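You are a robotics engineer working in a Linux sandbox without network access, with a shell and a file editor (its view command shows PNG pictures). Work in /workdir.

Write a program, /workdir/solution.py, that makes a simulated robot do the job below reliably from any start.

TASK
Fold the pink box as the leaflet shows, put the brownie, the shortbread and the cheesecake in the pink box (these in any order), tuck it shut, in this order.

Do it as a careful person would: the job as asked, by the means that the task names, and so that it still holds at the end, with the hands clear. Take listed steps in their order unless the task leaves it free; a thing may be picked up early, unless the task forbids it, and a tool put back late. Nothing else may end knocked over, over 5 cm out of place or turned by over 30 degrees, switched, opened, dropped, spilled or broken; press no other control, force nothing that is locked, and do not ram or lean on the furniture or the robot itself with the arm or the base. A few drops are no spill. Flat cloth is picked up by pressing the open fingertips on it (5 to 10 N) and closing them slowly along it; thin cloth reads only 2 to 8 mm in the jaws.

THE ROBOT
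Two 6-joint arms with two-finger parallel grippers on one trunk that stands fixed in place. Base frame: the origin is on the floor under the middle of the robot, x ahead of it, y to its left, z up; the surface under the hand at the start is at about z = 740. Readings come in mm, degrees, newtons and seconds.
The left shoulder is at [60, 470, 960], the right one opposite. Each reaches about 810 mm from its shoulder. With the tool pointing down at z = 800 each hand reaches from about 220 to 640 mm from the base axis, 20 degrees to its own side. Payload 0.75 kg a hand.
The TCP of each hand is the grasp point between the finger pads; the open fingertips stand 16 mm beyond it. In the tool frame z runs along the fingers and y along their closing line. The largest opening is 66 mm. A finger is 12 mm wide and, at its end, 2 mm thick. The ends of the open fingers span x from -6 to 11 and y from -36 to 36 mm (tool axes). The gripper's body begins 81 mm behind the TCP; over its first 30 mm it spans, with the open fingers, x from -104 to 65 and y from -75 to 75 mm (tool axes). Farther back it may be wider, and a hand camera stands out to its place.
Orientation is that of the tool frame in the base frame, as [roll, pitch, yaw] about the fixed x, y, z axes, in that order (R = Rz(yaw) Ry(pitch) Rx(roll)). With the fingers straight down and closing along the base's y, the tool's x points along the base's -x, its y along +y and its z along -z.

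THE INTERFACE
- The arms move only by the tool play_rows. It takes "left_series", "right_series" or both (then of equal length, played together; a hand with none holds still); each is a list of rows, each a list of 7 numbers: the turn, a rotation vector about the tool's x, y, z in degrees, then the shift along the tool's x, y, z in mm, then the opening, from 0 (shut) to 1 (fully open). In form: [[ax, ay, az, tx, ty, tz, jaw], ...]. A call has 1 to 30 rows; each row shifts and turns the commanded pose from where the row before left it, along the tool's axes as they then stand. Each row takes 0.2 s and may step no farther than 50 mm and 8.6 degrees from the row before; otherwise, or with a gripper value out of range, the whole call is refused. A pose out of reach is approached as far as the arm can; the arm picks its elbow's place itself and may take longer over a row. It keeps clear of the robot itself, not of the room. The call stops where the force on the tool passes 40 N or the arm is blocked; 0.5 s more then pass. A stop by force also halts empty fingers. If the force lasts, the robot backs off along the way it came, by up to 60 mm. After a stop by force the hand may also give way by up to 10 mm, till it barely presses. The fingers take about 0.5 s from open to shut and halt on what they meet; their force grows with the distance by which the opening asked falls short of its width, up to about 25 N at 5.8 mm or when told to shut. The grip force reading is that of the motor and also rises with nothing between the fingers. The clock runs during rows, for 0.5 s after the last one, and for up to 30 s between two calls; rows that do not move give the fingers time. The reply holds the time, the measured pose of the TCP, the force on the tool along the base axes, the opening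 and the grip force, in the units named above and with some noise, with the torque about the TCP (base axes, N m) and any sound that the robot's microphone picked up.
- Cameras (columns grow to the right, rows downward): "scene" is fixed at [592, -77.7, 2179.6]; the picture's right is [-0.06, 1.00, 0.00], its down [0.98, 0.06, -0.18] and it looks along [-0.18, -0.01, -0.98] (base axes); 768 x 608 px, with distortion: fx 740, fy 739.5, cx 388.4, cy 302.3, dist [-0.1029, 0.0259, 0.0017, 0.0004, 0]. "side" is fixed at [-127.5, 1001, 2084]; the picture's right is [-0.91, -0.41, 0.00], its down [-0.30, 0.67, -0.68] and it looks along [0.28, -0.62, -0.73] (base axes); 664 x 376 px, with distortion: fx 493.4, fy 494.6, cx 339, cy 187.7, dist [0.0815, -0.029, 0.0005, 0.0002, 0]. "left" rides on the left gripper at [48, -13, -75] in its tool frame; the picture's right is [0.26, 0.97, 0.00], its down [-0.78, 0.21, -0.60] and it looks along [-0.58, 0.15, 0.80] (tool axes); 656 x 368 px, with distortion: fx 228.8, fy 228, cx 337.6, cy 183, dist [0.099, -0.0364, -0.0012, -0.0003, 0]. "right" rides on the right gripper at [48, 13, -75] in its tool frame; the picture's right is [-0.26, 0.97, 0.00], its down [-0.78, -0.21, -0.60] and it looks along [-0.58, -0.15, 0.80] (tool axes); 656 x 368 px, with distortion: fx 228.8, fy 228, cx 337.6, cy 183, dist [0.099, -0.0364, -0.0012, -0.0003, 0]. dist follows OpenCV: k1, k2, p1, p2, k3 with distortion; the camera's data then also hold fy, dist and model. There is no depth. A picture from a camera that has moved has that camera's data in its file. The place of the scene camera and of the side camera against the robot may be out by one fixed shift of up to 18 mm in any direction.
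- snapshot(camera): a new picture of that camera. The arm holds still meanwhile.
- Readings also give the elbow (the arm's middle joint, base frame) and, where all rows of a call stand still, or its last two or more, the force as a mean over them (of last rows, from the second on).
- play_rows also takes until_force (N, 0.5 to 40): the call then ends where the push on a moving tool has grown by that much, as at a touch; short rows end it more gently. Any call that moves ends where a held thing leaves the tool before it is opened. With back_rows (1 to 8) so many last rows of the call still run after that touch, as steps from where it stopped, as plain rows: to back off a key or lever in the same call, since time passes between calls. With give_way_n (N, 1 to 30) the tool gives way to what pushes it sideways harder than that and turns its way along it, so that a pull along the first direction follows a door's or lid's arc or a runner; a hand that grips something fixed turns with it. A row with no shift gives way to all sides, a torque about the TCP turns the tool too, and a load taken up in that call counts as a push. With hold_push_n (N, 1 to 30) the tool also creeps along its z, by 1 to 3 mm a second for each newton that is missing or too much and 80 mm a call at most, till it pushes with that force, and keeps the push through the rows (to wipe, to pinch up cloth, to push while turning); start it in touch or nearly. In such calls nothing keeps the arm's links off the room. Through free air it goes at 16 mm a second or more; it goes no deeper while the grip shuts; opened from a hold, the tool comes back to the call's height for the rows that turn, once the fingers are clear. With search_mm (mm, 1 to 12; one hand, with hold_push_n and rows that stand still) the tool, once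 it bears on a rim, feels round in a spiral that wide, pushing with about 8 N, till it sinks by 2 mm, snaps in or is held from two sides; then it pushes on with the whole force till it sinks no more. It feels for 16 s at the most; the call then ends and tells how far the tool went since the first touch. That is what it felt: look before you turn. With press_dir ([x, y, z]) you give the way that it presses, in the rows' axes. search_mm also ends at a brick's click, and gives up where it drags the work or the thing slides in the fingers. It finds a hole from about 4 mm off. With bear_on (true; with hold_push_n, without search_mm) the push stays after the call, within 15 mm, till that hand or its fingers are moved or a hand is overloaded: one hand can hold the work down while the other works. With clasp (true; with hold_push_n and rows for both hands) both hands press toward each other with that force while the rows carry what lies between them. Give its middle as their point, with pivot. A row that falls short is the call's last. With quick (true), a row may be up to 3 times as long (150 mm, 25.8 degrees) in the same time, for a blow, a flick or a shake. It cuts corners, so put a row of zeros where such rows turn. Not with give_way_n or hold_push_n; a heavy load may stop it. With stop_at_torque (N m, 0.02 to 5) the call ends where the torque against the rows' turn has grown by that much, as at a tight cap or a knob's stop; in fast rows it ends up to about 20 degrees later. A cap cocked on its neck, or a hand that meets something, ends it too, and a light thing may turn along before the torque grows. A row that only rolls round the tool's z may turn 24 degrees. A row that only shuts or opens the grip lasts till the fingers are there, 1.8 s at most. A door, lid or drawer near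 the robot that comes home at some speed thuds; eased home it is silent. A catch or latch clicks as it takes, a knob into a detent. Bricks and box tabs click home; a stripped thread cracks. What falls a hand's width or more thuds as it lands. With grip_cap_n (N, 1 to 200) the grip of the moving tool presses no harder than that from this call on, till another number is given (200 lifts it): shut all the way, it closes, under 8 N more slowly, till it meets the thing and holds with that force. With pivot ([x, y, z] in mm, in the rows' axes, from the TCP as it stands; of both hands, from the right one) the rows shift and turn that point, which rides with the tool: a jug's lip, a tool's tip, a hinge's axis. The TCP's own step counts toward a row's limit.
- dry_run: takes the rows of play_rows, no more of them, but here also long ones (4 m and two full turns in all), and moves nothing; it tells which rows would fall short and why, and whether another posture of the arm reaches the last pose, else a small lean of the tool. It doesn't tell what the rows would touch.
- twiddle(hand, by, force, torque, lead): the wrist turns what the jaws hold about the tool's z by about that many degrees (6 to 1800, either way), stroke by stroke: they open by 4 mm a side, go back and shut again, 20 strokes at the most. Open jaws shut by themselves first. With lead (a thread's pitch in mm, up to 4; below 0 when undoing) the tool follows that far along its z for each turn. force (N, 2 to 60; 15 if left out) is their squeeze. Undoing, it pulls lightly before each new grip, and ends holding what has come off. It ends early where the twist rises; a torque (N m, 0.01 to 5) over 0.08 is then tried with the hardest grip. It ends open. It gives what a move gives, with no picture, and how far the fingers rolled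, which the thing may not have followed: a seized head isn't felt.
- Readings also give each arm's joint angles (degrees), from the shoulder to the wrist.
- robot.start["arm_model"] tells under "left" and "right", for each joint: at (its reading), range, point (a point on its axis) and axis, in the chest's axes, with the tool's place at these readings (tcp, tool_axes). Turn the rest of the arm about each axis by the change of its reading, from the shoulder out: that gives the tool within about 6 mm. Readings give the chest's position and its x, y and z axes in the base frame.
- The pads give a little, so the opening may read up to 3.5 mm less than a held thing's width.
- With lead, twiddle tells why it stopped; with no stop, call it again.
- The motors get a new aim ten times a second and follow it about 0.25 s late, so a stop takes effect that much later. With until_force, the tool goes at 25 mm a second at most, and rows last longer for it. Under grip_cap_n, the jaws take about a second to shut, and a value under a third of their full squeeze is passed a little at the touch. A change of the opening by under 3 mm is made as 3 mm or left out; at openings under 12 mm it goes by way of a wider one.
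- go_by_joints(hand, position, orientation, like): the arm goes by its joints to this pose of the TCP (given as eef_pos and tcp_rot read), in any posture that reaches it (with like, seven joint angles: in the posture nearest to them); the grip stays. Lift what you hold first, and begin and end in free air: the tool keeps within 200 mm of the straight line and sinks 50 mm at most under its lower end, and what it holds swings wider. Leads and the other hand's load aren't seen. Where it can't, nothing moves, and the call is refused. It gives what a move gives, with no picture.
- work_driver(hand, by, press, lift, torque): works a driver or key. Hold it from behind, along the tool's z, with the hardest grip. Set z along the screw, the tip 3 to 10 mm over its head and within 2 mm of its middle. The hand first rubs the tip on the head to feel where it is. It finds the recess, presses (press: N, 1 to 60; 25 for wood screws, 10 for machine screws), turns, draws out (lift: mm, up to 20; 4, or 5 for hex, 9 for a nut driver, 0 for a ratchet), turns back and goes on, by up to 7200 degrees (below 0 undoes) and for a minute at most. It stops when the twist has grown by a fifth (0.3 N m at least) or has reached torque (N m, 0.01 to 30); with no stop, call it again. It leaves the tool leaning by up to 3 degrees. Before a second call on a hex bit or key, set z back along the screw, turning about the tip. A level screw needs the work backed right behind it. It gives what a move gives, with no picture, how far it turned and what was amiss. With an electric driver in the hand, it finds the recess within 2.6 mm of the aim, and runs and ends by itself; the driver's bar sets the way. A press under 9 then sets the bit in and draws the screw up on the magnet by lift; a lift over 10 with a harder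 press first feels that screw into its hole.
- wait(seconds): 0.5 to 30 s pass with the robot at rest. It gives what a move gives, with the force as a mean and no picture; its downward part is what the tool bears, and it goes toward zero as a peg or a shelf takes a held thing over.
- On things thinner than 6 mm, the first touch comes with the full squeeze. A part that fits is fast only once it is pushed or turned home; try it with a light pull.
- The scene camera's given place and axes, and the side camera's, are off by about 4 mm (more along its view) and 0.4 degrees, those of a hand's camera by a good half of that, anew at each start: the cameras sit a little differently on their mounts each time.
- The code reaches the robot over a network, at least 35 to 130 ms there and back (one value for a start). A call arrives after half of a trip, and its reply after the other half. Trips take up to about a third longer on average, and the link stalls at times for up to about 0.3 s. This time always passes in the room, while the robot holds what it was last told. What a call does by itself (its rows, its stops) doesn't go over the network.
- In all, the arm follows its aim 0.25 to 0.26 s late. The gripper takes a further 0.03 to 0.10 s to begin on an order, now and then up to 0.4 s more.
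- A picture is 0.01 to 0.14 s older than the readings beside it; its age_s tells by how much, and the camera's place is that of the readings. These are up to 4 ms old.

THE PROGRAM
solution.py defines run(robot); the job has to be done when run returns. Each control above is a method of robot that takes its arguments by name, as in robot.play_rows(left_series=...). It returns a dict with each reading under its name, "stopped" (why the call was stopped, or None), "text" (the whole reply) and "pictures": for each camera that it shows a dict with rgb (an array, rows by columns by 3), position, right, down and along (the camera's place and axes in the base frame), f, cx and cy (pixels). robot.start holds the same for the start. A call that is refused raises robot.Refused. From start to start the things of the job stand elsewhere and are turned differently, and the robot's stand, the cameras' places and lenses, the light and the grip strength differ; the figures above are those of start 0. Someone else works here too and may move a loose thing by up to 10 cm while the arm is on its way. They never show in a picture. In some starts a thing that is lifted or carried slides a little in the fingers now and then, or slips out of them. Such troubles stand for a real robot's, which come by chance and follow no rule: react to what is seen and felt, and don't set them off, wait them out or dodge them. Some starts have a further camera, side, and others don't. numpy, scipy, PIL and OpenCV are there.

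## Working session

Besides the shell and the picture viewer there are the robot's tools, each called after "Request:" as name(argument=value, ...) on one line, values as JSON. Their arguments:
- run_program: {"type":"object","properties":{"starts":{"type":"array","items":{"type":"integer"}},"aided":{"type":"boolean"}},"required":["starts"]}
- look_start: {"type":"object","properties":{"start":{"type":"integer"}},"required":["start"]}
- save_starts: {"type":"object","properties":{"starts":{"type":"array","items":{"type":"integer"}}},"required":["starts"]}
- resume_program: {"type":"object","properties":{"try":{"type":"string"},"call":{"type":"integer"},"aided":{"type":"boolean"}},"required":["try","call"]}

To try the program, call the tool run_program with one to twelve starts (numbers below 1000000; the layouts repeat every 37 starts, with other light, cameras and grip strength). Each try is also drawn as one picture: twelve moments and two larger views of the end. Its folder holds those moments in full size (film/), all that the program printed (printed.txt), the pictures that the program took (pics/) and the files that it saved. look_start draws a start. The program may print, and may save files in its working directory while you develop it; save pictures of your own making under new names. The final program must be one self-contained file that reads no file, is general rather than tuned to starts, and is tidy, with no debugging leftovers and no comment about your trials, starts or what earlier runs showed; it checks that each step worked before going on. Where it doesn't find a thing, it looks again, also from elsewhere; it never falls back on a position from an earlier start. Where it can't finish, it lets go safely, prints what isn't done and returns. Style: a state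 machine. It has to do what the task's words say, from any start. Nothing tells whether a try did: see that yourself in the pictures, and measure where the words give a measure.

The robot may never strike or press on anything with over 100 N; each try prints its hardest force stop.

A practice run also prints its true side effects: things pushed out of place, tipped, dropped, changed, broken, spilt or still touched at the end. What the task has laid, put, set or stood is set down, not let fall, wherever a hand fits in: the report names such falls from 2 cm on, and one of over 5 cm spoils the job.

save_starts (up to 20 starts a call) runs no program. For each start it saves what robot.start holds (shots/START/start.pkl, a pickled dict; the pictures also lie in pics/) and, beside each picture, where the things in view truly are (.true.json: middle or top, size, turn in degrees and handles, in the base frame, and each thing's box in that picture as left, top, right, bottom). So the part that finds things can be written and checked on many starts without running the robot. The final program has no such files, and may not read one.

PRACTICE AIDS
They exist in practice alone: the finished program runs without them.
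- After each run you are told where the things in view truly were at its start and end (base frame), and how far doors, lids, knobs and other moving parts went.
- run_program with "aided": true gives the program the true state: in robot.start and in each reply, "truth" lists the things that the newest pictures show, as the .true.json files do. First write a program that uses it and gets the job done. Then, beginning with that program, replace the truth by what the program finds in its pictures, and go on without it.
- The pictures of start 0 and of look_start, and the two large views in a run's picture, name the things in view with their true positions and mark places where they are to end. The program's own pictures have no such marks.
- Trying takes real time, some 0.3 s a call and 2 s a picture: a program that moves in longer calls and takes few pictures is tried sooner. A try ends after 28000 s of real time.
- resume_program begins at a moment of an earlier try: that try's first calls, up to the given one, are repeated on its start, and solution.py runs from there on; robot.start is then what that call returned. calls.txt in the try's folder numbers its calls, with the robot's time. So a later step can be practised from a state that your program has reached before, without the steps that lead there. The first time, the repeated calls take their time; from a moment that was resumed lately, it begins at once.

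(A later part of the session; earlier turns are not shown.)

```bash
cd /workdir; cat src/e_eyes.py src/f_motion.py
```

```text
class Eyes:
    """Looks at the things from good viewpoints and keeps the room up to date."""

    def __init__(self, rig, room):
        self.rig, self.room = rig, room
        self.scene_error = np.eye(4)
        self.table = None                       # the scene camera's view of the table, without the arms
        self.seen = {}                          # for each hand, the pixels that have shown card or wood

    def park(self, arm):
        pose = hand((280, -480 * arm.side, 1000), 0)
        if not np.allclose(arm.goal, pose):
            travel(self.rig, self.room, arm, Point(pose, WIDE))

    def overview(self):
        for arm in self.rig.arms:
            self.park(arm)
        self.table = self.rig.view()
        self.table.pose = self.scene_error @ self.table.pose
        return self.table

    def view_from(self, arm, eye, target, headings):
        """Takes a picture from as near to `eye` as the hand may go, its camera facing one of these headings."""
        self.park(self.rig.other(arm))
        things, outward = obstacles(self.rig, self.room, arm), heading(target - arm.shoulder)
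        headings = sorted(headings, key=lambda looks: abs(wrap(looks - outward)))
        inward = unit((arm.shoulder - eye) * (1, 1, 0))
        for back, up in sorted(product(range(0, 300, 20), (0, 40, 80, -40)), key=norm):
            for looks in headings:
                pose = viewing(arm, eye + back * inward + up * Z, target, looks)
                if arm.room(pose) > 4 and clearance(self.room, things, pose, WIDE) > 30:
                    return self.view_at(arm, pose)
        raise Trouble('the %s hand has no view there' % arm.name)

    def view_at(self, arm, pose):
        travel(self.rig, self.room, arm, Point(pose, WIDE), rest=2)
        return self.rig.view(arm)

    def mask_fingers(self, views):
        for view in views:
            seen = cv2.medianBlur(np.uint8(np.maximum(view.pink, view.wood) > .55), 5)
            self.seen[view.arm.name] = seen | self.seen.get(view.arm.name, 0)
        for view in views:
            seen = cv2.morphologyEx(self.seen[view.arm.name], cv2.MORPH_CLOSE, np.ones((7, 7)))
            view.free = np.float32(cv2.erode(seen, np.ones((7, 7)), borderValue=0))
        return views

    def blank_points(self):
        return apply(self.room.box, card_points(self.room.angles))

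    def cluttered(self, spot):
        """The share of the table round a spot that does not show bare wood."""
        around = np.arange(-45, 46, 5.)
        bare = np.float32((self.table.wood > .4) & (self.table.wood > 2 * self.table.pink))
        return 1 - self.table.plan(bare, spot[0] + around, spot[1] + around, TABLE).mean()

    def find_box(self, view, turns):
        for angles in self.room.shapes():
            box = find_box(view, angles, np.array([400., -150]), (300, 400), turns, 6.)
            if box is not None:
                x, y, turn = place_of(box)
                box = find_box(view, angles, np.array([x, y]), (12, 12), turn + np.arange(-4, 5), 2.)
            if box is not None:
                return box
        raise Trouble('the box is not in sight')

    def find_cake(self, name, not_at=None):
        """Searches the table for a cake, from above and then with the left hand's camera."""
        cake = find_cake(self.table, name, np.array([470., 100]), (260, 380), mm=3.)
        if cake is not None and not_at is not None and norm((cake - not_at)[:2, 3]) < 30:
            cake = None
        for x, y in product((360, 520), (60, 200, 340)):
            if cake is None:
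                spot = np.array([x, y, TABLE])
                view = self.view_from(self.rig.left, spot + 330 * Z, spot, (0, -90, 90))
                cake = find_cake(view, name, spot[:2], (160, 160), mm=2.)
        if cake is None:
            raise Trouble('the %s is not in sight' % name)
        return cake

    def survey(self):
        view = self.overview()
        self.room.box, self.room.leaflet = self.find_box(view, np.arange(0, 360, 4.)), find_leaflet(view)
        self.room.cakes = {name: self.find_cake(name) for name in CAKES}
        self.room.table_from = np.vstack([self.blank_points(), self.room.cake_points()])[:, 0].min()
        return True

    def blank_views(self, arm):
        """Views of the flat blank from hand poses like those of the strokes, or as near to them as there is room."""
        self.park(self.rig.other(arm))
        box, things = self.room.box, obstacles(self.rig, self.room, arm)
        outward = heading(box[:3, 3] - arm.shoulder)
        for looks, lean, roll, ahead, height in ((-70, -3, -9, -30, 130), (0, -30, 0, -30, 150), (70, -3, 9, -30, 130),
                                                 (70, 9, -28, 10, 70), (0, 25, 0, -10, 70), (-70, 9, 28, 10, 70),
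                                                 (-20, -9, 30, -60, 80), (20, -9, -30, -60, 80)):
            for up, back in sorted(product((0, 40, 80, 120), range(-40, 400, 10)), key=lambda by: by[0] + abs(by[1])):
                pose = hand(box[:3, 3] + Rz(outward) @ (ahead - back, 0, height + up), outward + looks, lean, roll)
                if arm.room(pose) > 4 and clearance(self.room, things, pose, WIDE) > 35:
                    yield self.view_at(arm, pose)
                    break

    def calibrate(self):
        """Finds the arms' joint offsets and the cameras' seats from views of the flat blank."""
        before = self.room.box
        views = self.mask_fingers([view for arm in self.rig.arms[::-1] for view in self.blank_views(arm)])
        sightings = list(filter(None, (sight_blank(view, before) for view in views)))
        self.survey()
        moved = place_of(inv(before) @ self.room.box)
        if norm(moved[:2]) > 4 or abs(moved[2]) > 1.5:
            raise Trouble('the blank was moved meanwhile')
        if any(sum(sighting[0].arm is arm for sighting in sightings) < 4 for arm in self.rig.arms):
            raise Trouble('too few views of the blank')
        box = calibrate(self.rig.arms, sightings, before)
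        self.scene_error = frame((box - before)[:3, 3]) @ self.scene_error
        self.survey()
        self.room.box = box
        return True

    def viewpoints(self, name, along):
        """What to look at to judge a crease, the way across it, and two places to look from (box frame)."""
        panel = PANELS[name]
        if name.endswith(' ear'):
            spot, out = np.array([93 * panel.out[0], 60 * PANELS[panel.parent].out[1], 30]), X
        elif name == 'base':
            spot, out = np.array([30, 0, 30]), X
        elif name == 'flap' and self.room.shapes()[0]['lid'] > 20:
            return np.array([-10, 0, 70]), X, [(20, 0, 370), (200, 0, 290)]
        else:
            on_crease = panel.pivot + along * abs(panel.out[[1, 0, 2]])
            spot = apply(unfolded(self.room.shapes()[0])[name], on_crease + .4 * panel.width * panel.out)
            out = panel.out
        return spot, out, [spot + 250 * Z + aside * out for aside in (-95, 95)]

    def look(self, arm, name, along=0.):
        """Two views of a panel, from either side of its crease, give the box's pose and its creases' angles."""
        room = self.room
        for _ in range(3):
            spot, out, eyes = self.viewpoints(name, along)
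            eyes = sorted(apply(room.box, eyes), key=lambda eye: norm(eye - arm.pose[:3, 3]))
            headings = heading(room.box[:3, :3] @ out) + np.array([0, 180])
            if self.observe([self.view_from(arm, eye, apply(room.box, spot), headings) for eye in eyes], name):
                return
            room.box = self.find_box(self.overview(), place_of(room.box)[2] + np.arange(-40, 41, 4.))
        raise Trouble('the box cannot be made out')

    def observe(self, views, name):
        """Fits the box to the views and tells whether it fits. Creases are let loose where edges are missing."""
        room = self.room
        loose = {crease for crease, angle in room.expected.items()
                 if crease == name or abs(angle - room.angles[crease]) > 14}
        self.mask_fingers(views)
        fit = best_fit(views, room.box, room.shapes(), loose)
        astray = {crease for panel, found, due in zip(PANELS, *fit.support(fit.x)) if found < .4 * due - 6
                  for crease in line_of(panel)}
        if astray:
            shapes = [fit.angles(fit.x)]
            if room.shapes()[0]['front'] > 75:
                shapes.append({**room.angles, **UNROLLED})
            again = best_fit(views, on_table(*fit.x[:3]), shapes, loose | astray)
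            fit = again if again.worth(again.x) > fit.worth(fit.x) + 12 else fit
        found, due = map(sum, fit.support(fit.x))
        self.fit, self.astray = fit, astray
        if found > max(50, .6 * due):
            room.box, room.angles, room.expected = on_table(*fit.x[:3]), fit.seen_angles(), {}
            if room.angles['front'] > 75:                    # it stays upright only when rolled over the ears
                room.angles.update(ROLLED)
            return True

    def look_at_cake(self, name, close=True):
        """Finds a cake with a hand's camera; with `close`, again from just above it."""
        room, height = self.room, 270
        for _ in range(5):
            was = room.cakes[name]
            arm = min(self.rig.arms, key=lambda arm: norm(was[:3, 3] - arm.shoulder) + 90 * (arm is self.rig.right))
            target = was[:3, 3] + 20 * Z
            view = self.view_from(arm, target + height * Z, target, heading(target - arm.shoulder) + np.array([0, 180]))
            boxed = abs(apply(inv(room.box), target)[:2]).max() < 90
            cake = find_cake(view, name, target[:2], (120, 120), TABLE + CARD * boxed, 2.)
            if cake is None:
                self.overview()
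                room.cakes[name], height = self.find_cake(name, was), 270
                continue
            room.cakes[name] = cake
            if norm((cake - was)[:2, 3]) < 20:
                fine = find_cake(view, name, cake[:2, 3], (6, 6), cake[2, 3])
                room.cakes[name] = cake if fine is None else fine
                if not close or height < 200:
                    return
                height = 165
        raise Trouble('the %s is not in sight' % name)


# ------------------------------------------------------------------------------------------------ doing a stroke
# A stroke is a function that moves the hands through `do`, in the frame of the thing worked on. It is first
# given a Rehearsal, which only checks reach and clearance, and then a Performance.
class Rehearsal:
    """Finds how much room a stroke leaves, in mm or the like, with its thing at `place`."""

    def __init__(self, rig, room, place, cake=None):
        self.left, self.right = rig.arms
        self.room, self.angles, self.place, self.other = room, room.angles, place, rig.other
        self.things = np.vstack([room.cake_points(but=cake), room.standing_card()]) if cake else room.cake_points()
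        self.margin, self.arms, self.last, self.latched = np.inf, [], {}, False

    def move(self, arm, way, **_):
        if arm not in self.arms:
            self.arms.append(arm)
        for point in map(as_point, way):
            gap = self.last[arm].gap if point.gap is None else point.gap
            self.last[arm] = Point(point.pose, gap)
            pose = self.place @ point.pose
            self.margin = min(self.margin, 3 * arm.room(pose))
            if self.margin > -20:
                points = hand_points(pose, gap)
                low = points[points[:, 2] < TABLE + 4, 0]
                self.margin = min(self.margin, self.room.off_fixtures(points), off_hand(self.things, pose, gap) + 6,
                                  low.min(initial=np.inf) - self.room.table_from + 15,
                                  3 * (points[:len(BODY_POINTS), 2].min() - TABLE) + 10)
            if self.other(arm) in self.last:
                other = self.last[self.other(arm)]
                self.margin = min(self.margin, off_hand(hand_points(other.pose, other.gap), point.pose, gap))

    def together(self, ways, **_):
        for arm, way in ways.items():
            self.move(arm, way)

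    def reach(self, arm, point):
        self.move(arm, [point])

    def convey(self, arm, start, end):
        self.move(arm, [raised(start, 30), raised(end, 30)])

    def slide(self, arm, to):
        self.place = to
        self.move(arm, [self.last[arm]])

    def wait(self, seconds):
        pass

    def settle(self, arm):
        pass

    def bear(self, arm):
        pass

    def width(self, arm, expected):
        return expected

    def sees(self, arm, name):
        return True


class Performance:
    """Carries a stroke out on the thing at `place`."""

    def __init__(self, rig, room, place):
        self.rig, self.room, self.angles, self.place = rig, room, room.angles, place
        self.left, self.right = rig.arms
        self.wait, self.settle, self.bear = rig.wait, rig.settle, rig.bear

    @property
    def latched(self):
        return self.rig.clicks >= 2

    def placed(self, point):
        pose, gap, force = as_point(point)
        return Point(self.place @ pose, gap, self.place[:3, :3] @ force)

    def move(self, arm, way, **options):
        self.together({arm: way}, **options)

    def together(self, ways, **options):
        self.rig.move({arm: [self.placed(point) for point in way] for arm, way in ways.items()}, **options)

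    def reach(self, arm, point):
        """Goes through free air to the point, and takes up what the soft joints miss it by."""
        travel(self.rig, self.room, arm, self.placed(point))
        arm.gain = 1.
        self.rig.settle(arm)

    def convey(self, arm, start, end):
        """Takes a held cake from above `start` to above `end`, no higher than what it passes asks for."""
        start, end = self.place @ start, self.place @ end
        cakes = [pose[:2, 3] for pose in self.room.cakes.values() if not np.allclose(pose, self.place)]
        walls, way = self.room.standing_card()[:, :2], []
        for pose in [start] + arm.swing(start, end, 3):
            over_cake = np.interp(norm(np.reshape(cakes, (-1, 2)) - pose[:2, 3], axis=1).min(initial=999),
                                  (95, 125), (33, 12))
            over_wall = np.interp(norm(walls - pose[:2, 3], axis=1).min(initial=999), (60, 100), (70, 0))
            way.append(raised(pose, min(start[2, 3], end[2, 3]) + max(over_cake, over_wall) - pose[2, 3]))
        self.rig.move({arm: way + [raised(end, 28)]}, step=20, turn=5, rest=1)
        self.rig.settle(arm, within=2)

    def slide(self, arm, to):
        """Slides the box, which the hand has hold of, over the table."""
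        grip, hold, press = inv(self.place) @ arm.goal, inv(arm.pose) @ self.place, arm.aim.point.force
        aim = self.place
        for _ in range(3):
            last, aim = aim, to @ inv(self.place) @ aim
            pull = .4 * norm(press) * unit(((aim - last) @ grip)[:3, 3])
            shares = sweep(0, 1, 10 / (1 + abs(place_of(inv(last) @ aim)[2])))[1:]
            way = [Point(between(last, aim, t) @ grip, None, press + pull) for t in shares]
            self.rig.move({arm: way}, step=14, turn=2.5, rest=1)
            self.room.box = self.place = on_table(*place_of(arm.pose @ hold))
            miss = place_of(inv(self.place) @ to)
            if norm(miss[:2]) < 5 and abs(miss[2]) < 1.5:
                break
        self.rig.move({arm: [Point(self.place @ grip, None, press)]}, step=8)

    def width(self, arm, expected):
        return arm.width

    def sees(self, arm, name):
        """Whether the hand's camera shows the cake still in its place."""
        found = find_cake(self.rig.view(arm), name, self.place[:2, 3], (16, 16), self.place[2, 3])
        return found is not None and norm((found - self.place)[:2, 3]) < 6


def obstacles(rig, room, arm):
    other = rig.other(arm)
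    return np.vstack([room.standing_card(), room.cake_points(), hand_points(other.goal, other.width)])


def clearance(room, things, pose, gap):
    points = hand_points(pose, gap)
    return min(off_hand(things, pose, gap), room.off_fixtures(points), points[:, 2].min() - TABLE)


def travel(rig, room, arm, point, rest=1):
    """Takes the empty hand to a point by the lowest way that keeps it clear of everything."""
    things, (start, start_gap, _), (end, gap, _) = obstacles(rig, room, arm), arm.aim.point, point

    def away(pose, height, back):
        """Straight ways out of a pose: back along the fingers, then up."""
        way = [pose @ frame(-back * Z)]
        way.append(raised(way[0], max(0, TABLE + height - way[0][2, 3])))
        while arm.room(way[1]) < 1 and norm(way[1][:3, 3] - arm.shoulder) > 350:
            way[1] = frame(10 * unit(arm.shoulder - way[1][:3, 3])) @ way[1]
        return way

    def worst(corners, gaps):
        """Least clearance along a way; near its ends only what they have themselves is asked for."""
        least = np.inf
        for A, B, opening in zip(corners, corners[1:], gaps):
            for t in sweep(0, 1, 20 / (norm((B - A)[:3, 3]) + 20))[1:]:
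                pose = between(A, B, t)
                near = min(own + .4 * norm((pose - T)[:3, 3]) for T, own in ends)
                least = min(least, 3 * arm.room(pose), clearance(room, things, pose, opening) + max(0, 25 - near))
        return least

    ends = [(start, clearance(room, things, start, start_gap)), (end, clearance(room, things, end, gap))]
    ways = []
    for height, back in product((0, 60, 110, 170, 250, 330), (0, 45)):
        out, into = away(start, height, back), away(end, height, back)[::-1]
        if arm.ik(out[1]) is not None and arm.ik(into[0]) is not None:
            way = out + arm.swing(out[1], into[0]) + [into[1], end]
            gaps = [start_gap] * 2 + [gap] * (len(way) - 2)
            ways.append((worst([start] + way, gaps), way, gaps))
            if ways[-1][0] > min(22, 3 * arm.room(start) - 1, 3 * arm.room(end) - 1):
                break
    if not ways or max(way[0] for way in ways) < -3:
        raise Trouble('the %s hand has no free way' % arm.name)
    _, way, gaps = max(ways, key=lambda way: way[0])
    points = [Point(pose, opening) for pose, opening, before in zip(way, gaps, [start] + way)
              if not np.allclose(pose, before)]
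    slow = [Point(between(points[-2].pose if len(points) > 1 else start, end, t), gap) for t in (.5, .8)]
    rig.move({arm: points[:-1] + slow + [point]}, rest=rest)
```

```bash
cd /workdir; cat src/d_sight.py src/d_tfit.py; cat dev/hooks.py 2>/dev/null | head -150; cat dev/build.sh dev/ed.py dev/mall.sh
```

```text
# ------------------------------------------------------------------------------------------------ sight
# Colour of each cake's top against the table's: log of red, then of green and blue over red.
CAKE_TINTS = {'cheesecake': (.05, -.8, .16), 'shortbread': (.42, .23, .36), 'brownie': (-.35, .02, .4)}
TINT_SPREAD = np.array([.25, .09, .22])
SIGHT = np.array([-sin(17), 0, cos(17)])        # the middle of what the open fingers leave free, in tool axes


def camera_pose(picture):
    axes = np.stack([picture['right'], picture['down'], picture['along']], 1)
    return frame(picture['position'], Rotation.from_matrix(axes).as_matrix())


def viewing(arm, eye, target, looks):
    """Hand pose that has the camera at `eye` and the target in its free field."""
    R = hand((0, 0, 0), looks)[:3, :3]
    axis = np.cross(R @ SIGHT, unit(target - eye))
    R = rotm(unit(axis) * np.degrees(np.arcsin(min(1, norm(axis))))) @ R
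    return frame(eye - R @ arm.mount[:3, 3], R)


class View:
    """One picture with the pose of its camera. Its colours are split into shares of pink card, wood and grey."""

    def __init__(self, picture, arm=None):
        self.arm, self.q = arm, arm and arm.q
        self.pose = arm.pose @ arm.mount if arm else camera_pose(picture)
        self.focal = np.array([picture['f'], picture.get('fy', picture['f'])])
        self.centre = np.array([picture['cx'], picture['cy']])
        self.distortion = picture.get('dist', np.zeros(5))
        self.rgb = cv2.GaussianBlur(picture['rgb'].astype(np.float32), (0, 0), .7)
        r, g, b = np.moveaxis(self.rgb + 2, -1, 0)
        self.table_colour = self.typical((b < .66 * g) & (r > 1.3 * g) & (r > 45), (130, 80, 32))
        pink = self.typical((b > .85 * g) & (r > 1.2 * g) & (r > 90), (190, 130, 135))
        self.shares = self.rgb @ inv(np.array([pink, self.table_colour, (128, 128, 128)])).astype(np.float32)
        self.pink, self.wood, self.grey = np.moveaxis(self.shares, -1, 0).copy()
        self.free = np.ones_like(self.pink)                  # 0 where the fingers hide the room

    def typical(self, mask, usual):
        return np.median(self.rgb[mask][::3], 0) if mask.sum() > 1500 else np.array(usual, np.float32)

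    def pixels(self, points, pose=None):
        p = apply(inv(self.pose if pose is None else pose), points)
        x, y = np.moveaxis(np.clip(p[..., :2] / np.maximum(p[..., 2:], 1e-3), -1.9, 1.9), -1, 0)
        k1, k2, p1, p2, k3 = self.distortion
        r2 = np.minimum(x * x + y * y, 3.2)
        gain = 1 + r2 * (k1 + r2 * (k2 + r2 * k3))
        return self.centre + self.focal * np.stack([x * gain + 2 * p1 * x * y + p2 * (r2 + 2 * x * x),
                                                    y * gain + 2 * p2 * x * y + p1 * (r2 + 2 * y * y)], -1)

    @staticmethod
    def sample(image, pixels):
        return cv2.remap(image, pixels.astype(np.float32), None, cv2.INTER_LINEAR)

    def plan(self, image, xs, ys, z):
        """The image laid out on a level plane, its rows at xs and its columns at ys."""
        return self.sample(image, self.pixels(np.stack(np.broadcast_arrays(xs[:, None], ys, z), -1)))

    def cast(self, points, z):
        """Where the camera sees these points against a level plane."""
        eye = self.pose[:3, 3]
        return (eye + (points - eye) * (z - eye[2]) / (points[:, 2:] - eye[2]))[:, :2]

    def tint(self):
        """Colours against those of the wood nearby, so that glare and shade count for little."""
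        weight = np.float32((self.wood > .45) & (self.wood > 3 * abs(self.pink)) & (self.wood > self.grey))[..., None]
        size = int(60 * self.focal[0] / (self.pose[2, 3] - TABLE))
        sums = np.dstack([self.rgb * weight, weight])
        sums = cv2.blur(cv2.blur(sums, (size, size)), (size, size)) + .02 * np.float32([*self.table_colour, 1])
        t = np.log((self.rgb + 4) / (sums[..., :3] / sums[..., 3:] + 4))
        return t - t[..., :1] * np.float32([0, 1, 1])

    def is_pink(self):
        return (self.pink > .3) & (self.pink > 1.5 * self.wood) & (self.pink > self.grey)

    def is_wood(self):
        return (self.wood > .25) & (self.wood > 2 * abs(self.pink)) & (self.wood > 1.5 * self.grey)


def window(centre, reach, size, mm):
    """Where to sample a plan, so that a stencil of this half size can slide as far as `reach` from `centre`."""
    return [middle + mm * np.arange(-size - half // mm, size + half // mm + 1) for middle, half in zip(centre, reach)]


def best_match(plan, xs, ys, stencils):
    """Slides each stencil over the plan. Gives the best score, its place and its key."""
    found = []
    for key, stencil in stencils.items():
        _, score, _, (column, row) = cv2.minMaxLoc(cv2.matchTemplate(plan, stencil, cv2.TM_CCORR))
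        found.append((score, xs[row + len(stencil) // 2], ys[column + len(stencil) // 2], key))
    return max(found)


def edge_field(plan, faint):
    """Two channels that tell how plainly, and which way, an edge runs through each point of a plan."""
    dx, dy = np.gradient(np.atleast_3d(plan), axis=(0, 1))
    xx, yy, xy = (cv2.GaussianBlur((a * b).sum(-1), (0, 0), .8) for a, b in ((dx, dx), (dy, dy), (dx, dy)))
    return np.dstack([xx - yy, 2 * xy]) / (xx + yy + faint ** 2)[..., None]


def painted(outlines, size, mm):
    """A square stencil that is 1 inside these outlines."""
    stencil = np.zeros((2 * size + 1, 2 * size + 1), np.uint8)
    for outline in outlines:
        cv2.fillPoly(stencil, [np.int32(np.round(16 * (outline[:, ::-1] / mm + size)))], 1, shift=4)
    return stencil.astype(np.float32)


def find_box(view, angles, centre, reach, turns, mm=4.):
    """Rough pose of the box by its outline, or None."""
    faces = [apply(pose, PANELS[name].face) for name, pose in unfolded(angles).items()]
    stencils = {}
    for turn in turns:
        pose = on_table(*centre, turn)
        stencil = painted([view.cast(apply(pose, face), TABLE) - centre for face in faces], int(420 / mm), mm)
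        stencils[turn] = stencil / stencil.sum()
    xs, ys = window(centre, reach, int(420 / mm), mm)
    score, *place = best_match(view.plan(np.float32(view.is_pink()) - view.is_wood(), xs, ys, TABLE), xs, ys, stencils)
    return on_table(*place) if score > .55 else None


def find_cake(view, name, centre, reach, foot=TABLE, mm=1.):
    """Pose of a cake by the colour and the edges of its top, or None."""
    length, width, height = CAKES[name]
    size, stencils = int(52 / mm), {}
    xs, ys = window(centre, reach, size, mm)
    tint, own = view.plan(view.tint(), xs, ys, foot + height) / TINT_SPREAD, CAKE_TINTS[name] / TINT_SPREAD
    share = np.clip(tint @ own / (own @ own), 0, 1.3)
    likeness = np.minimum(share, 1) * np.exp(-(norm(tint - share[..., None] * own, axis=-1) / 2) ** 4)
    edges = edge_field(view.plan(np.log(view.rgb + 12), xs, ys, foot + height), .015 * mm)
    grid = mm * np.stack(np.mgrid[-size:size + 1, -size:size + 1], -1)
    for turn in np.arange(0, 90 if length == width else 180, 2. * mm):
        beyond = abs(grid @ Rz(turn)[:2, :2]) - (length / 2, width / 2)
        outside = beyond.max(-1)
        top, ring, rim = outside < -2, abs(outside - 6) < 4, np.exp(-(outside / mm) ** 2)
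        across = rim / rim.sum() * np.sign(beyond[..., 0] - beyond[..., 1])
        stencils[turn] = np.float32(np.dstack([top / top.sum() - .25 * ring / ring.sum(),
                                               across * cos(2 * turn), across * sin(2 * turn)]))
    score, x, y, turn = best_match(np.float32(np.dstack([likeness, edges])), xs, ys, stencils)
    view.score = score
    return frame((x, y, foot), Rz(turn)) if score > 1 else None


def find_leaflet(view, mm=3.):
    """The foot of the leaflet, which is the near edge of a large white patch: its pose and half its length."""
    xs, ys = np.arange(420, 790, mm), np.arange(-700, 350, mm)
    tint = view.tint()
    white = view.plan(np.float32((tint[..., 0] > -.1) & (tint[..., 1] > .3) & (tint[..., 2] > .95)), xs, ys, TABLE)
    white = cv2.morphologyEx(np.uint8(white > .5), cv2.MORPH_CLOSE, np.ones((5, 5), np.uint8))
    white = cv2.morphologyEx(white, cv2.MORPH_OPEN, np.ones((3, 3), np.uint8))
    patches = [patch for patch in cv2.findContours(white, cv2.RETR_EXTERNAL, cv2.CHAIN_APPROX_NONE)[0]
               if np.ptp(patch[:, 0, 0]) * mm > 150]
    if not patches:
        return None
    hull = cv2.convexHull(min(patches, key=lambda patch: patch[:, 0, 1].min()))
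    corners = cv2.approxPolyDP(hull, 2, True)[:, 0, ::-1] * mm + (xs[0], ys[0])
    a, b = max(zip(corners, np.roll(corners, -1, 0)), key=lambda edge: edge[1][1] - edge[0][1])
    pose = on_table(*(a + b) / 2, heading(b - a) - 90)
    return pose, norm(b - a) / 2 + 5


# ------------------------------------------------------------------------------------------------ fitting the box
PINK, WOOD, CUT = range(3)                      # what a ray meets: a face, no card, or a grey cut edge


def line_of(name):
    """A panel and those that it hangs from."""
    return [name] + line_of(PANELS[name].parent) if name else []


def slabs():
    """Each panel as a convex slab: its bounding planes with their looks, and short pieces of its edges."""
    planes, looks, pieces = np.tile([0., 0, 0, -1], (len(PANELS), 9, 1)), np.full((len(PANELS), 9), PINK), []
    for i, (name, panel) in enumerate(PANELS.items()):
        planes[i, :2] = (0, 0, -1, 0), (0, 0, 1, -CARD)
        creases = [PANELS[other] for other in CREASES if name in (other, PANELS[other].parent)]
        corners = np.insert(panel.outline, 2, 0, 1)
        for j, (a, b) in enumerate(zip(corners, np.roll(corners, -1, 0)), 2):
            along, count = unit(b - a), round(norm(b - a) / 7)
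            planes[i, j] = *np.cross(along, Z), -np.cross(along, Z) @ a
            if all(abs(((a + b) / 2 - crease.pivot) @ crease.out) > .1 for crease in creases):
                looks[i, j] = CUT
            pieces += [(i, *a + (b - a) * (k + .5) / count + z * Z, *along) for k in range(count) for z in (0, CARD)]
    pieces = np.array(pieces)
    return planes, looks, pieces[:, 0].astype(int), pieces[:, 1:4], pieces[:, 4:]


PLANES, LOOKS, EDGE_PANEL, EDGE_POINT, EDGE_WAY = slabs()
MOVES_WITH = np.array([[crease in line_of(name) for crease in CREASES] for name in PANELS])


def trace(poses, eye, rays):
    """What each ray meets first: its look, its panel and its distance."""
    planes = np.float32(PLANES @ inv(frame(-eye) @ poses)).transpose(1, 0, 2)
    slopes = planes[..., :3] @ np.float32(rays.T) + 1e-9
    reach = -planes[..., 3:] / slopes
    entry = np.where(slopes < 0, reach, 0)
    depth = entry.max(0)
    depth[(depth > np.where(slopes > 0, reach, np.inf).min(0)) | (depth == 0)] = np.inf
    panel, ray = depth.argmin(0), np.arange(len(rays))
    depth, missed = depth[panel, ray], np.isinf(depth[panel, ray])
    return np.where(missed, WOOD, LOOKS[panel, entry[:, panel, ray].argmax(0)]), np.where(missed, -1, panel), depth


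Edges = namedtuple('Edges', 'panel point gain offset strength weight')


def match_edges(view, camera, poses, radius):
    """Seeks each piece of edge that should show in a picture, up to `radius` pixels to either side of its place."""
    turn, eye = poses[EDGE_PANEL, :3, :3], camera[:3, 3]
    point = np.einsum('nij,nj->ni', turn, EDGE_POINT) + poses[EDGE_PANEL, :3, 3]
    way = np.einsum('nij,nj->ni', turn, EDGE_WAY)
    pixel, ray = norm(point - eye, axis=1) / view.focal[0], unit(point - eye)
    across = np.cross(way, ray)
    weight, across = np.minimum(1, 1.3 * norm(across, axis=1) / pixel), unit(across) * pixel[:, None]
    (_, brink), _, (_, top) = Room.PLATFORM
    i = np.flatnonzero((ray @ camera[:3, 2] > .5) & (view.sample(view.free, view.pixels(point[None], camera))[0] > .9)
                       & (np.minimum(point[:, 0], view.cast(point, top)[:, 0]) > brink + 10))
    look, panel, depth = (part.reshape(2, -1) for part in trace(
        poses, eye, unit(np.vstack([(point - eye + side * across)[i] for side in (-.7, .7)]))))
    own = panel == EDGE_PANEL[i]
    shows = (look[0] != look[1]) & own.any(0) & (own | (depth > pixel[i] * view.focal[0] - 4)).all(0)
    i, look = i[shows], look[:, shows]
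    if not len(i):
        return Edges(i, point[i], point[i], *np.zeros((3, 0)))
    steps = np.arange(-radius - 2, radius + 2.1)
    lines = point[i, None] + steps[:, None] * across[i, None]
    pixels = [view.pixels(lines + along * way[i, None], camera) for along in (-2.4, 0, 2.4)]
    shares = np.mean([view.sample(view.shares, line) for line in pixels], 0)
    gains, losses = (sign * (shares[:, 2:] - shares[:, :-2])[np.arange(len(i)), :, side]
                     for sign, side in zip((1, -1), look[::-1]))
    light = cv2.blur(abs(shares).sum(-1), (5, 1))[:, 1:-1] + .1
    step = (gains + losses) / light * (view.sample(view.free, pixels[1])[:, 1:-1] > .9)
    best = 1 + (np.minimum(step, .7 + .1 * step) * (1 - .3 * abs(steps[1:-1]) / radius))[:, 1:-1].argmax(1)
    before, peak, after = (step[np.arange(len(i)), best + k] for k in (-1, 0, 1))
    offset = steps[best + 1] + np.clip(.5 * (before - after) / np.minimum(before + after - 2 * peak, -.01), -1, 1)
    strength = np.clip((peak - .15) / .35, 0, 1)
    return Edges(EDGE_PANEL[i], point[i], across[i] / pixel[i, None] ** 2, offset, strength, weight[i])


class Fit:
    """Fits the folded blank to pictures. Its figures are the box's place, the creases' angles and, for each picture,
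    a twist that takes the camera to where it truly was. Each has a guess and a spread."""
    ANGLES = slice(3, 3 + len(CREASES))

    def __init__(self, views, box, angles, place_spread, angle_spread, camera_spread):
        self.views = views
        self.x = self.guess = np.r_[place_of(box), [angles[name] for name in CREASES], np.zeros(6 * len(views))]
        self.spread = np.r_[place_spread, angle_spread, np.tile(np.repeat(camera_spread, 3), len(views))]
        self.information = np.diag(self.spread ** -2.)

    def angles(self, x):
        return dict(zip(CREASES, x[self.ANGLES]))

    def seen_angles(self):
        """The fitted angles. Creases that the pictures tell little about keep their guess; nearly flat is flat."""
        seen = (np.diag(inv(self.information)) < .8) | (self.spread > 10)
        return {name: angle * (abs(angle) > 1.5) for name, angle in self.angles(np.where(seen, self.x, self.guess)).items()}

    def poses(self, x):
        return on_table(*x[:3]) @ np.array(list(unfolded(self.angles(x)).values()))

    def cameras(self, x):
        return [view.pose @ twist(own) for view, own in zip(self.views, x[self.ANGLES.stop:].reshape(-1, 6))]

    def edges(self, x, radius):
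        poses = self.poses(x)
        return [match_edges(view, camera, poses, radius) for view, camera in zip(self.views, self.cameras(x))]

    def surprise(self, x):
        return norm((x - self.guess) / self.spread) ** 2

    def support(self, x, within=1.5):
        """For each panel, how much of its edges is found in place, and how much should show."""
< truncated lines 276-319 >
...ASES)]
            pivots = [apply(pose, panel.pivot) for pose, panel in zip(poses, PANELS.values())]
            found = self.edges(self.x, radius)
            for k, (camera, edges) in enumerate(zip(cameras, found)):
                def turning(pivot):
                    return np.radians(np.cross(edges.point - pivot, edges.gain))

                turns = np.stack([turning(pivot) @ axis for pivot, axis in zip(pivots, axes[2:])], 1)
                own = -np.hstack([edges.gain @ camera[:3, :3], turning(camera[:3, 3]) @ camera[:3, :3]])
                rows.append(np.hstack([edges.gain[:, :2], turns[:, :1], turns[:, 1:] * MOVES_WITH[edges.panel],
                                       np.kron(np.eye(len(cameras))[k], own)]))
            J, edges = np.vstack(rows), Edges(*map(np.concatenate, zip(*found)))
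            step, prior = np.zeros(len(self.x)), self.spread ** -2.
            for scale in np.maximum(.8, radius * np.array([.7, .5, .35, .25, .25])):
                weight = edges.weight * edges.strength / (1 + ((edges.offset - J @ step) / scale) ** 2) / scale ** 2
                self.information = J.T * weight @ J + np.diag(prior)
                step = np.linalg.solve(self.information, J.T @ (weight * edges.offset) + prior * (self.guess - self.x))
            self.x = self.x + step


def fit_box(views, box, angles, loose):
    """Fits the box from a guess in which the loose creases may be far out."""
    spread = [30 if name in loose and name != 'rim' else 3 if angles[name] else .05 for name in CREASES]
    fit = Fit(views, box, angles, (40, 40, 10), spread, (.7, .15))
    loose = [name for name in CREASES if name in loose and name != 'rim']
    fit.cover([*np.eye(3, len(fit.x)) * [[1], [1], [.3]],
               *(fit.direction({name: .3 if name in ('back', 'lid') else 1}) for name in loose)])
    fit.refine((8, 5))
    for name in loose:
        if name not in ('back', 'lid'):
            fit.scan(name)
    fit.refine((5, 3, 2, 2))
    return fit


def best_fit(views, box, shapes, loose):
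    return max((fit_box(views, box, angles, loose) for angles in shapes), key=lambda fit: fit.worth(fit.x))


def sight_blank(view, box):
    """The flat blank's pose in the camera's frame with its covariance, or None."""
    fit = Fit([view], box, dict.fromkeys(CREASES, 0), [.001] * 3, [.001] * len(CREASES), (10, 5))
    fit.refine((30, 24, 18, 12, 8, 5, 3, 2, 2))
    found, due = map(sum, fit.support(fit.x))
    if found > max(30, .5 * due):
        return view, inv(fit.cameras(fit.x)[0]) @ box, inv(fit.information)[-6:, -6:]


def calibrate(arms, sightings, box):
    """Sets the arms' joint offsets and camera seats so that their sightings of the blank agree; gives its pose."""
    spread = np.r_[np.tile([1, .6, .6, 2, 2, 2.5, 2, 2, 2, .3, .3, .3], 2), 30, 30, 1, 5]
    weights = [np.linalg.cholesky(inv(.5 * covariance + np.diag([.4] * 3 + [.08] * 3) ** 2)).T
               for _, _, covariance in sightings]

    def moved(x):
        return frame(box[:3, 3] + x[24:27], Rz(x[27]) @ box[:3, :3])

    def misfit(scaled):
        x, misses = scaled * spread, []
        for (view, seen, _), weight in zip(sightings, weights):
            own = x[12 * arms.index(view.arm):][:12]
            camera = view.arm.fk(view.q + own[:6]) @ view.arm.given_mount @ twist(own[6:])
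            misses.append(weight @ untwist(inv(camera) @ moved(x) @ inv(seen)))
        return np.concatenate(misses + [scaled])

    x = least_squares(misfit, np.zeros(28), loss='soft_l1', f_scale=2).x * spread
    for arm, own in zip(arms, x[:24].reshape(2, 12)):
        motors = arm.ik(arm.goal) - arm.offset
        arm.offset, arm.mount = own[:6], arm.given_mount @ twist(own[6:])
        arm.aim = arm.aim._replace(point=arm.aim.point._replace(pose=arm.fk(motors + arm.offset)))
    return on_table(*place_of(moved(x)))


# ==== development hooks
import pickle, os, time, sys, gzip, traceback
_print = print; LINES = []
def print(*a, file=None, **k):
    import io; b = io.StringIO(); _print(*a, file=b, **k); LINES.append(b.getvalue())
    if MOCK or LINES[-1].startswith(('END', 'Not done', 'HALT')): _print(LINES[-1], end='')
    else: open('dbg.txt', 'a').write(LINES[-1])
MOCK = False; LASTV = []
np.set_printoptions(precision=1, suppress=True, linewidth=220)
TN = {'far side': 'left side', 'near side': 'right side', 'front': 'front wall', 'rim': 'wall top', 'inner': 'inner wall', 'back': 'back wall', 'lid': 'lid', 'flap': 'lid flap', 'far wing': 'left lid wing', 'near wing': 'right lid wing', 'far front ear': 'left front ear', 'far back ear': 'left back ear', 'near front ear': 'right front ear', 'near back ear': 'right back ear'}
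SH = dict(zip(TN, 'FS NS FW RIM IW BW LID FL fw nw ffe fbe nfe nbe'.split()))
class Spy:
    def __init__(s, robot):
        s._r = robot; s.start = robot.start; s.Refused = robot.Refused; s.n = 0; s.truth = {}; s.fresh = {}; s.t = 0; s.log = []; s.dyn = []; s.rig = None; s.note(robot.start)
    def note(s, r):
        s.t = r.get('time_s', s.t)
        if r.get('truth'): s.fresh = {t['name']: t for t in r['truth']}; s.truth.update(s.fresh)
    def __getattr__(s, name):
        f = getattr(s._r, name)
        def call(**kw):
            r = f(**kw); s.n += 1; s.note(r)
            extra = [l for l in r['text'].split('\n') if l and not l.startswith(('time_s', 'left_', 'right_', 'chest', 'left joints allow', 'right joints allow', 'taken', 'stops so far')) and 'left the tool' not in l]
            if extra: print('   !!', s.n, [e[:140] for e in extra])
            if name == 'snapshot': s.pic = r['pictures'][kw['camera']]
            elif s.rig: s.dyn.append(dict(n=s.n, t=s.t, truth=dict(s.fresh), arms={a.name: dict(goal=a.goal, force=a.aim.point.force, gap=a.aim.point.gap, motors=a.aim.motors, lead=a.aim.lead, bias=a.bias, offset=a.offset, pos=r[a.name+'_eef_pos'], rot=r[a.name+'_tcp_rot'], F=r[a.name+'_force'], w=r[a.name+'_grip_width'], gf=r[a.name+'_gripper_force']) for a in s.rig.arms}))
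            return r
        return call
def true_state(T, angles, F=None):
    """T: all that was ever told; F: what the newest pictures show"""
    F = F if F and 'pink box' in F else T
    A = dict(angles); A.update({n: T['pink box '+t]['now'] for n, t in TN.items() if 'pink box '+t in T})
    b = F['pink box']; x0 = np.array([*b['centre'][:2], b['yaw']-90.])
    if 'pink box back wall' not in F and 'pink box lid' in F and A['back'] > 3:
        p = apply(inv(on_table(*x0)), F['pink box lid']['pivot']); A['back'] = heading([-p[0]-96.6, p[2]-1.5])
    U = unfolded(A); M, P = [np.zeros(3)], [b['centre']]
    for n, t in TN.items():
        if 'pink box '+t in F and 'ear' not in n and 'wing' not in n and (PANELS[n].parent == 'base' or 'pink box '+TN[PANELS[n].parent] in F):
            M.append(apply(U[n], PANELS[n].pivot)); P.append(F['pink box '+t]['pivot'])
    M, P = np.array(M), np.array(P, float)
    x = least_squares(lambda x: np.r_[(apply(on_table(*x), M)-P)[:, :2].ravel(), x[2]-x0[2]], x0).x
    return on_table(*x), A
def show(A): return ' '.join('%s=%.0f' % (SH[n], a) for n, a in A.items() if abs(a) > .9)
def packed(pic): return {**pic, 'rgb': cv2.imencode('.png', pic['rgb'])[1]}
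_view = Rig.view
def view(self, arm=None):
    v = _view(self, arm); v.record = dict(n=self.robot.n, pic=packed(self.robot.pic), pose=v.pose, arm=arm and arm.name, q=arm and arm.q); LASTV[:] = [v]; return v
Rig.view = view
_perform = Job.perform
def perform(self, stroke, place, cake=None):
    f = getattr(stroke, 'func', stroke); k = getattr(stroke, 'keywords', {}); spy = self.rig.robot
    print('  >', spy.n, '%.0fs' % spy.t, f.__name__, *[getattr(getattr(v, 'func', v), '__name__', None) or getattr(v, 'name', None) or (place_of(v).round() if n == 'to' else v) for n, v in k.items() if n not in ('grasp', 'hook')], 'margin %.0f' % self.rehearse(stroke, place, cake).margin)
    _perform(self, stroke, place, cake)
Job.perform = perform
_calibrate = calibrate
def calibrate(arms, sightings, box):
    B = _calibrate(arms, sightings, box); job = JOB[0]; spy = job.rig.robot
    print('  cal', [sum(s[0].arm is a for s in sightings) for a in arms], *[a.offset for a in arms])
    spy.log.append(dict(kind='cal', views=[s[0].record for s in sightings], box0=box, box=B, truth=dict(spy.truth)))
    if spy.truth: job.delta = (B-true_state(spy.truth, job.room.angles, spy.fresh)[0])[:3, 3]; print('  delta', job.delta)
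    return B
_look_at_cake = Eyes.look_at_cake
def look_at_cake(self, name, close=True):
    _look_at_cake(self, name, close); spy = self.rig.robot
    if name in spy.truth:
        t = spy.truth[name]; e = place_of(self.room.cakes[name])-[*(t['centre'][:2]+JOB[0].delta[:2]), t['yaw']]; e[2] = wrap(e[2], 90 if name == 'brownie' else 180)
        print('    cake', name, t['centre'], t['tilt'], 'err', e)
Eyes.look_at_cake = look_at_cake
_find_cake = find_cake
def find_cake(view, name, centre, reach, *a, **k):
    c = _find_cake(view, name, centre, reach, *a, **k); spy = JOB[0].rig.robot
    if max(reach) > 10: spy.log.append(dict(kind='cake' if max(reach) > 50 else 'sees', views=[view.record], name=name, centre=centre, found=c, truth=dict(spy.truth), delta=JOB[0].delta))
    return c
_sees = Performance.sees
def sees(self, arm, name):
    if MOCK: return True
    ok = _sees(self, arm, name); spy = self.rig.robot; t = spy.truth.get(name)
    print('    sees', spy.n, name, ok, '%.2f' % LASTV[0].score, 'true', t and np.array(t['centre'])+JOB[0].delta*(1, 1, 0)-self.place[:3, 3]-CAKES[name][2]/2*Z)
    return ok
_convey = Performance.convey
def convey(self, arm, start, end):
    w = arm.width; _convey(self, arm, start, end); print('    width', w, arm.width)
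Performance.convey = convey
Performance.sees = sees
JOB = []
def save(job, name):
    eyes = {k: v for k, v in job.eyes.__dict__.items() if k not in ('rig', 'room', 'table', 'fit', 'astray')}
    pickle.dump(dict(n=job.rig.robot.n, arms=[{**a.__dict__, 'aim': (a.aim.motors, tuple(a.aim.point), a.aim.lead)} for a in job.rig.arms], room=job.room.__dict__, eyes=eyes, table=job.eyes.table and {**job.eyes.table.record, 'pose': job.eyes.table.pose}, clicks=job.rig.clicks, locked=job.locked, state=job.state, visits=job.visits, strokes=job.strokes, delta=job.delta, truth=job.rig.robot.truth), open(name, 'wb'))
def unpacked(record, arms=()):
    v = View({**record['pic'], 'rgb': cv2.imdecode(record['pic']['rgb'], 1)}, next((a for a in arms if a.name == record['arm']), None)); v.pose = record['pose']; v.q = record['q']; v.record = record; return v
def restore(job, path):
    d = pickle.load(open(path, 'rb')); spy = job.rig.robot; spy.n = d['n']; spy.truth = {**d['truth'], **spy.truth}
    for a, s in zip(job.rig.arms, d['arms']): a.__dict__.update(s); a.aim = Aim(s['aim'][0], Point(*s['aim'][1]), s['aim'][2])
    job.rig.clicks = d.get('clicks', 0); job.locked = d.get('locked', False); job.room.__dict__.update(d['room']); job.eyes.__dict__.update(d['eyes']); job.eyes.table = unpacked(d['table']); job.state, job.visits, job.strokes, job.delta = {'raise the first side wall': 'lay the blank straight'}.get(d['state'], d['state']), d['visits'], d['strokes'], d['delta']
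class Halt(BaseException): pass
def run(robot):
    spy = Spy(robot)
    if RESUME: spy.start = {**spy.start, 'pictures': pickle.load(open('/workdir/shots/0/start.pkl', 'rb'))['pictures']}
    job = Job(spy); spy.rig = job.rig; JOB[:] = [job]; job.delta = np.zeros(3); t0 = time.time()
    if RESUME: restore(job, '/workdir/runs/'+RESUME)
    def hooked(name, f):
        def state():
            if name == UNTIL or job.visits[name] > VISITS: save(job, 'ck_end.pkl'); print('HALT call', spy.n); raise Halt
            job.visits[name] -= 1
            if job.eyes.table: save(job, 'ck_%d.pkl' % spy.n)
            job.visits[name] += 1
            return f()
        return state
    job.states = {n: hooked(n, f) for n, f in job.states.items()}
    try: globals().get('experiment', Job.run)(job)
    except Halt: pass
    except Exception as e: print('END crash', repr(e)[:200], [(f.name, f.lineno) for f in traceback.extract_tb(e.__traceback__)][-4:])
    finally:
        pickle.dump(spy.log, open('log.pkl', 'wb')); pickle.dump(spy.dyn, open('dyn.pkl', 'wb')); print('END', job.state, 'troubles', sum(l.startswith('Trouble') for l in LINES), 'visits', *job.visits.values(), 'calls', spy.n, 'sim %.0f real %.0f cpu %.0f' % (spy.t, time.time()-t0, time.process_time()))
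def observe(self, views, name):
    spy = self.rig.robot; job = JOB[0]; room = self.room; rec = dict(kind='look', views=[v.record for v in views], name=name, box0=room.box, angles0=dict(room.angles), expected=dict(room.expected), delta=job.delta, state=job.state); ok = True
    if spy.truth:
        F = dict(spy.fresh); rec['scene'] = self.rig.view().record; T = dict(spy.truth); F.update(spy.fresh)
        B, A = true_state(T, room.shapes()[0], F); B = frame(job.delta*(1, 1, 0))@B; rec.update(box=B, angles=A, truth=T, fresh=list(F))
    spy.log.append(rec); q = ''
    if SEE:
        ok = _observe(self, views, name); rec.update(box1=room.box, angles1=dict(room.angles)); f, d = map(sum, self.fit.support(self.fit.x)); q = 'q%.2f/%d%s' % (f/max(d, 1), d, '' if ok else ' NOFIT')
    sums = lambda A: {**A, 'inner': A['inner']+A['rim'], 'rim': 0}
    S = A if spy.truth else room.angles; changed = {n: a for n, a in S.items() if abs(a-getattr(job, 'last', {}).get(n, 0)) > 2.5 or n == name}; job.last = dict(S)
    if spy.truth and SEE:
        e = place_of(inv(B)@room.box); bad = show({n: sums(room.angles)[n]-a for n, a in sums(A).items() if abs(sums(room.angles)[n]-a) > 4})
        q = 'ERR %s %s %s' % (e, bad, q) if bad or norm(e[:2]) > 4.5 or abs(e[2]) > 1.2 or not ok else ''
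    print('    look', spy.n, name, place_of(B if spy.truth else room.box).round(), ' '.join('%s=%.0f' % (SH[n], a) for n, a in changed.items()), q)
    if spy.truth and SEE < 2: room.box = B; room.angles = {n: a*(abs(a) > 1.5) for n, a in A.items()}; room.expected = {}; return True
    return ok
_observe = getattr(Eyes, 'observe', None); Eyes.observe = observe
#!/bin/bash
# build.sh "RESUME=..;UNTIL=..;SEE=.." extra files
cd /workdir; { cat src/*.py dev/hooks.py; echo "RESUME = UNTIL = None; SEE = 2; VISITS = 99"; echo "$1"; shift; for f in "$@"; do cat dev/$f; done; } > solution.py; python3 -m py_compile solution.py
def sub(path, old, new, count=1):
    s = open(path).read(); assert s.count(old) >= 1, (path, old); open(path, 'w').write(s.replace(old, new, count))
def cut(path, a, b, new):
    s = open(path).read(); i = s.index(a); j = s.index(b, i) if b else len(s); open(path, 'w').write(s[:i] + new + s[j:])
A, B, C, D, T, E, F, G, H, K = ['/workdir/src/%s.py' % n for n in 'a_geometry b_arm c_box d_sight d_tfit e_eyes f_motion g_strokes h_job'.split()] + ['/workdir/dev/hooks.py']
#!/bin/bash
cd /workdir; python3 -u dev/mock2.py ${1:-$(seq 0 2 36)} > /tmp/m0.txt 2>&1 & python3 -u dev/mock2.py ${2:-$(seq 1 2 36)} > /tmp/m1.txt 2>&1; wait
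```

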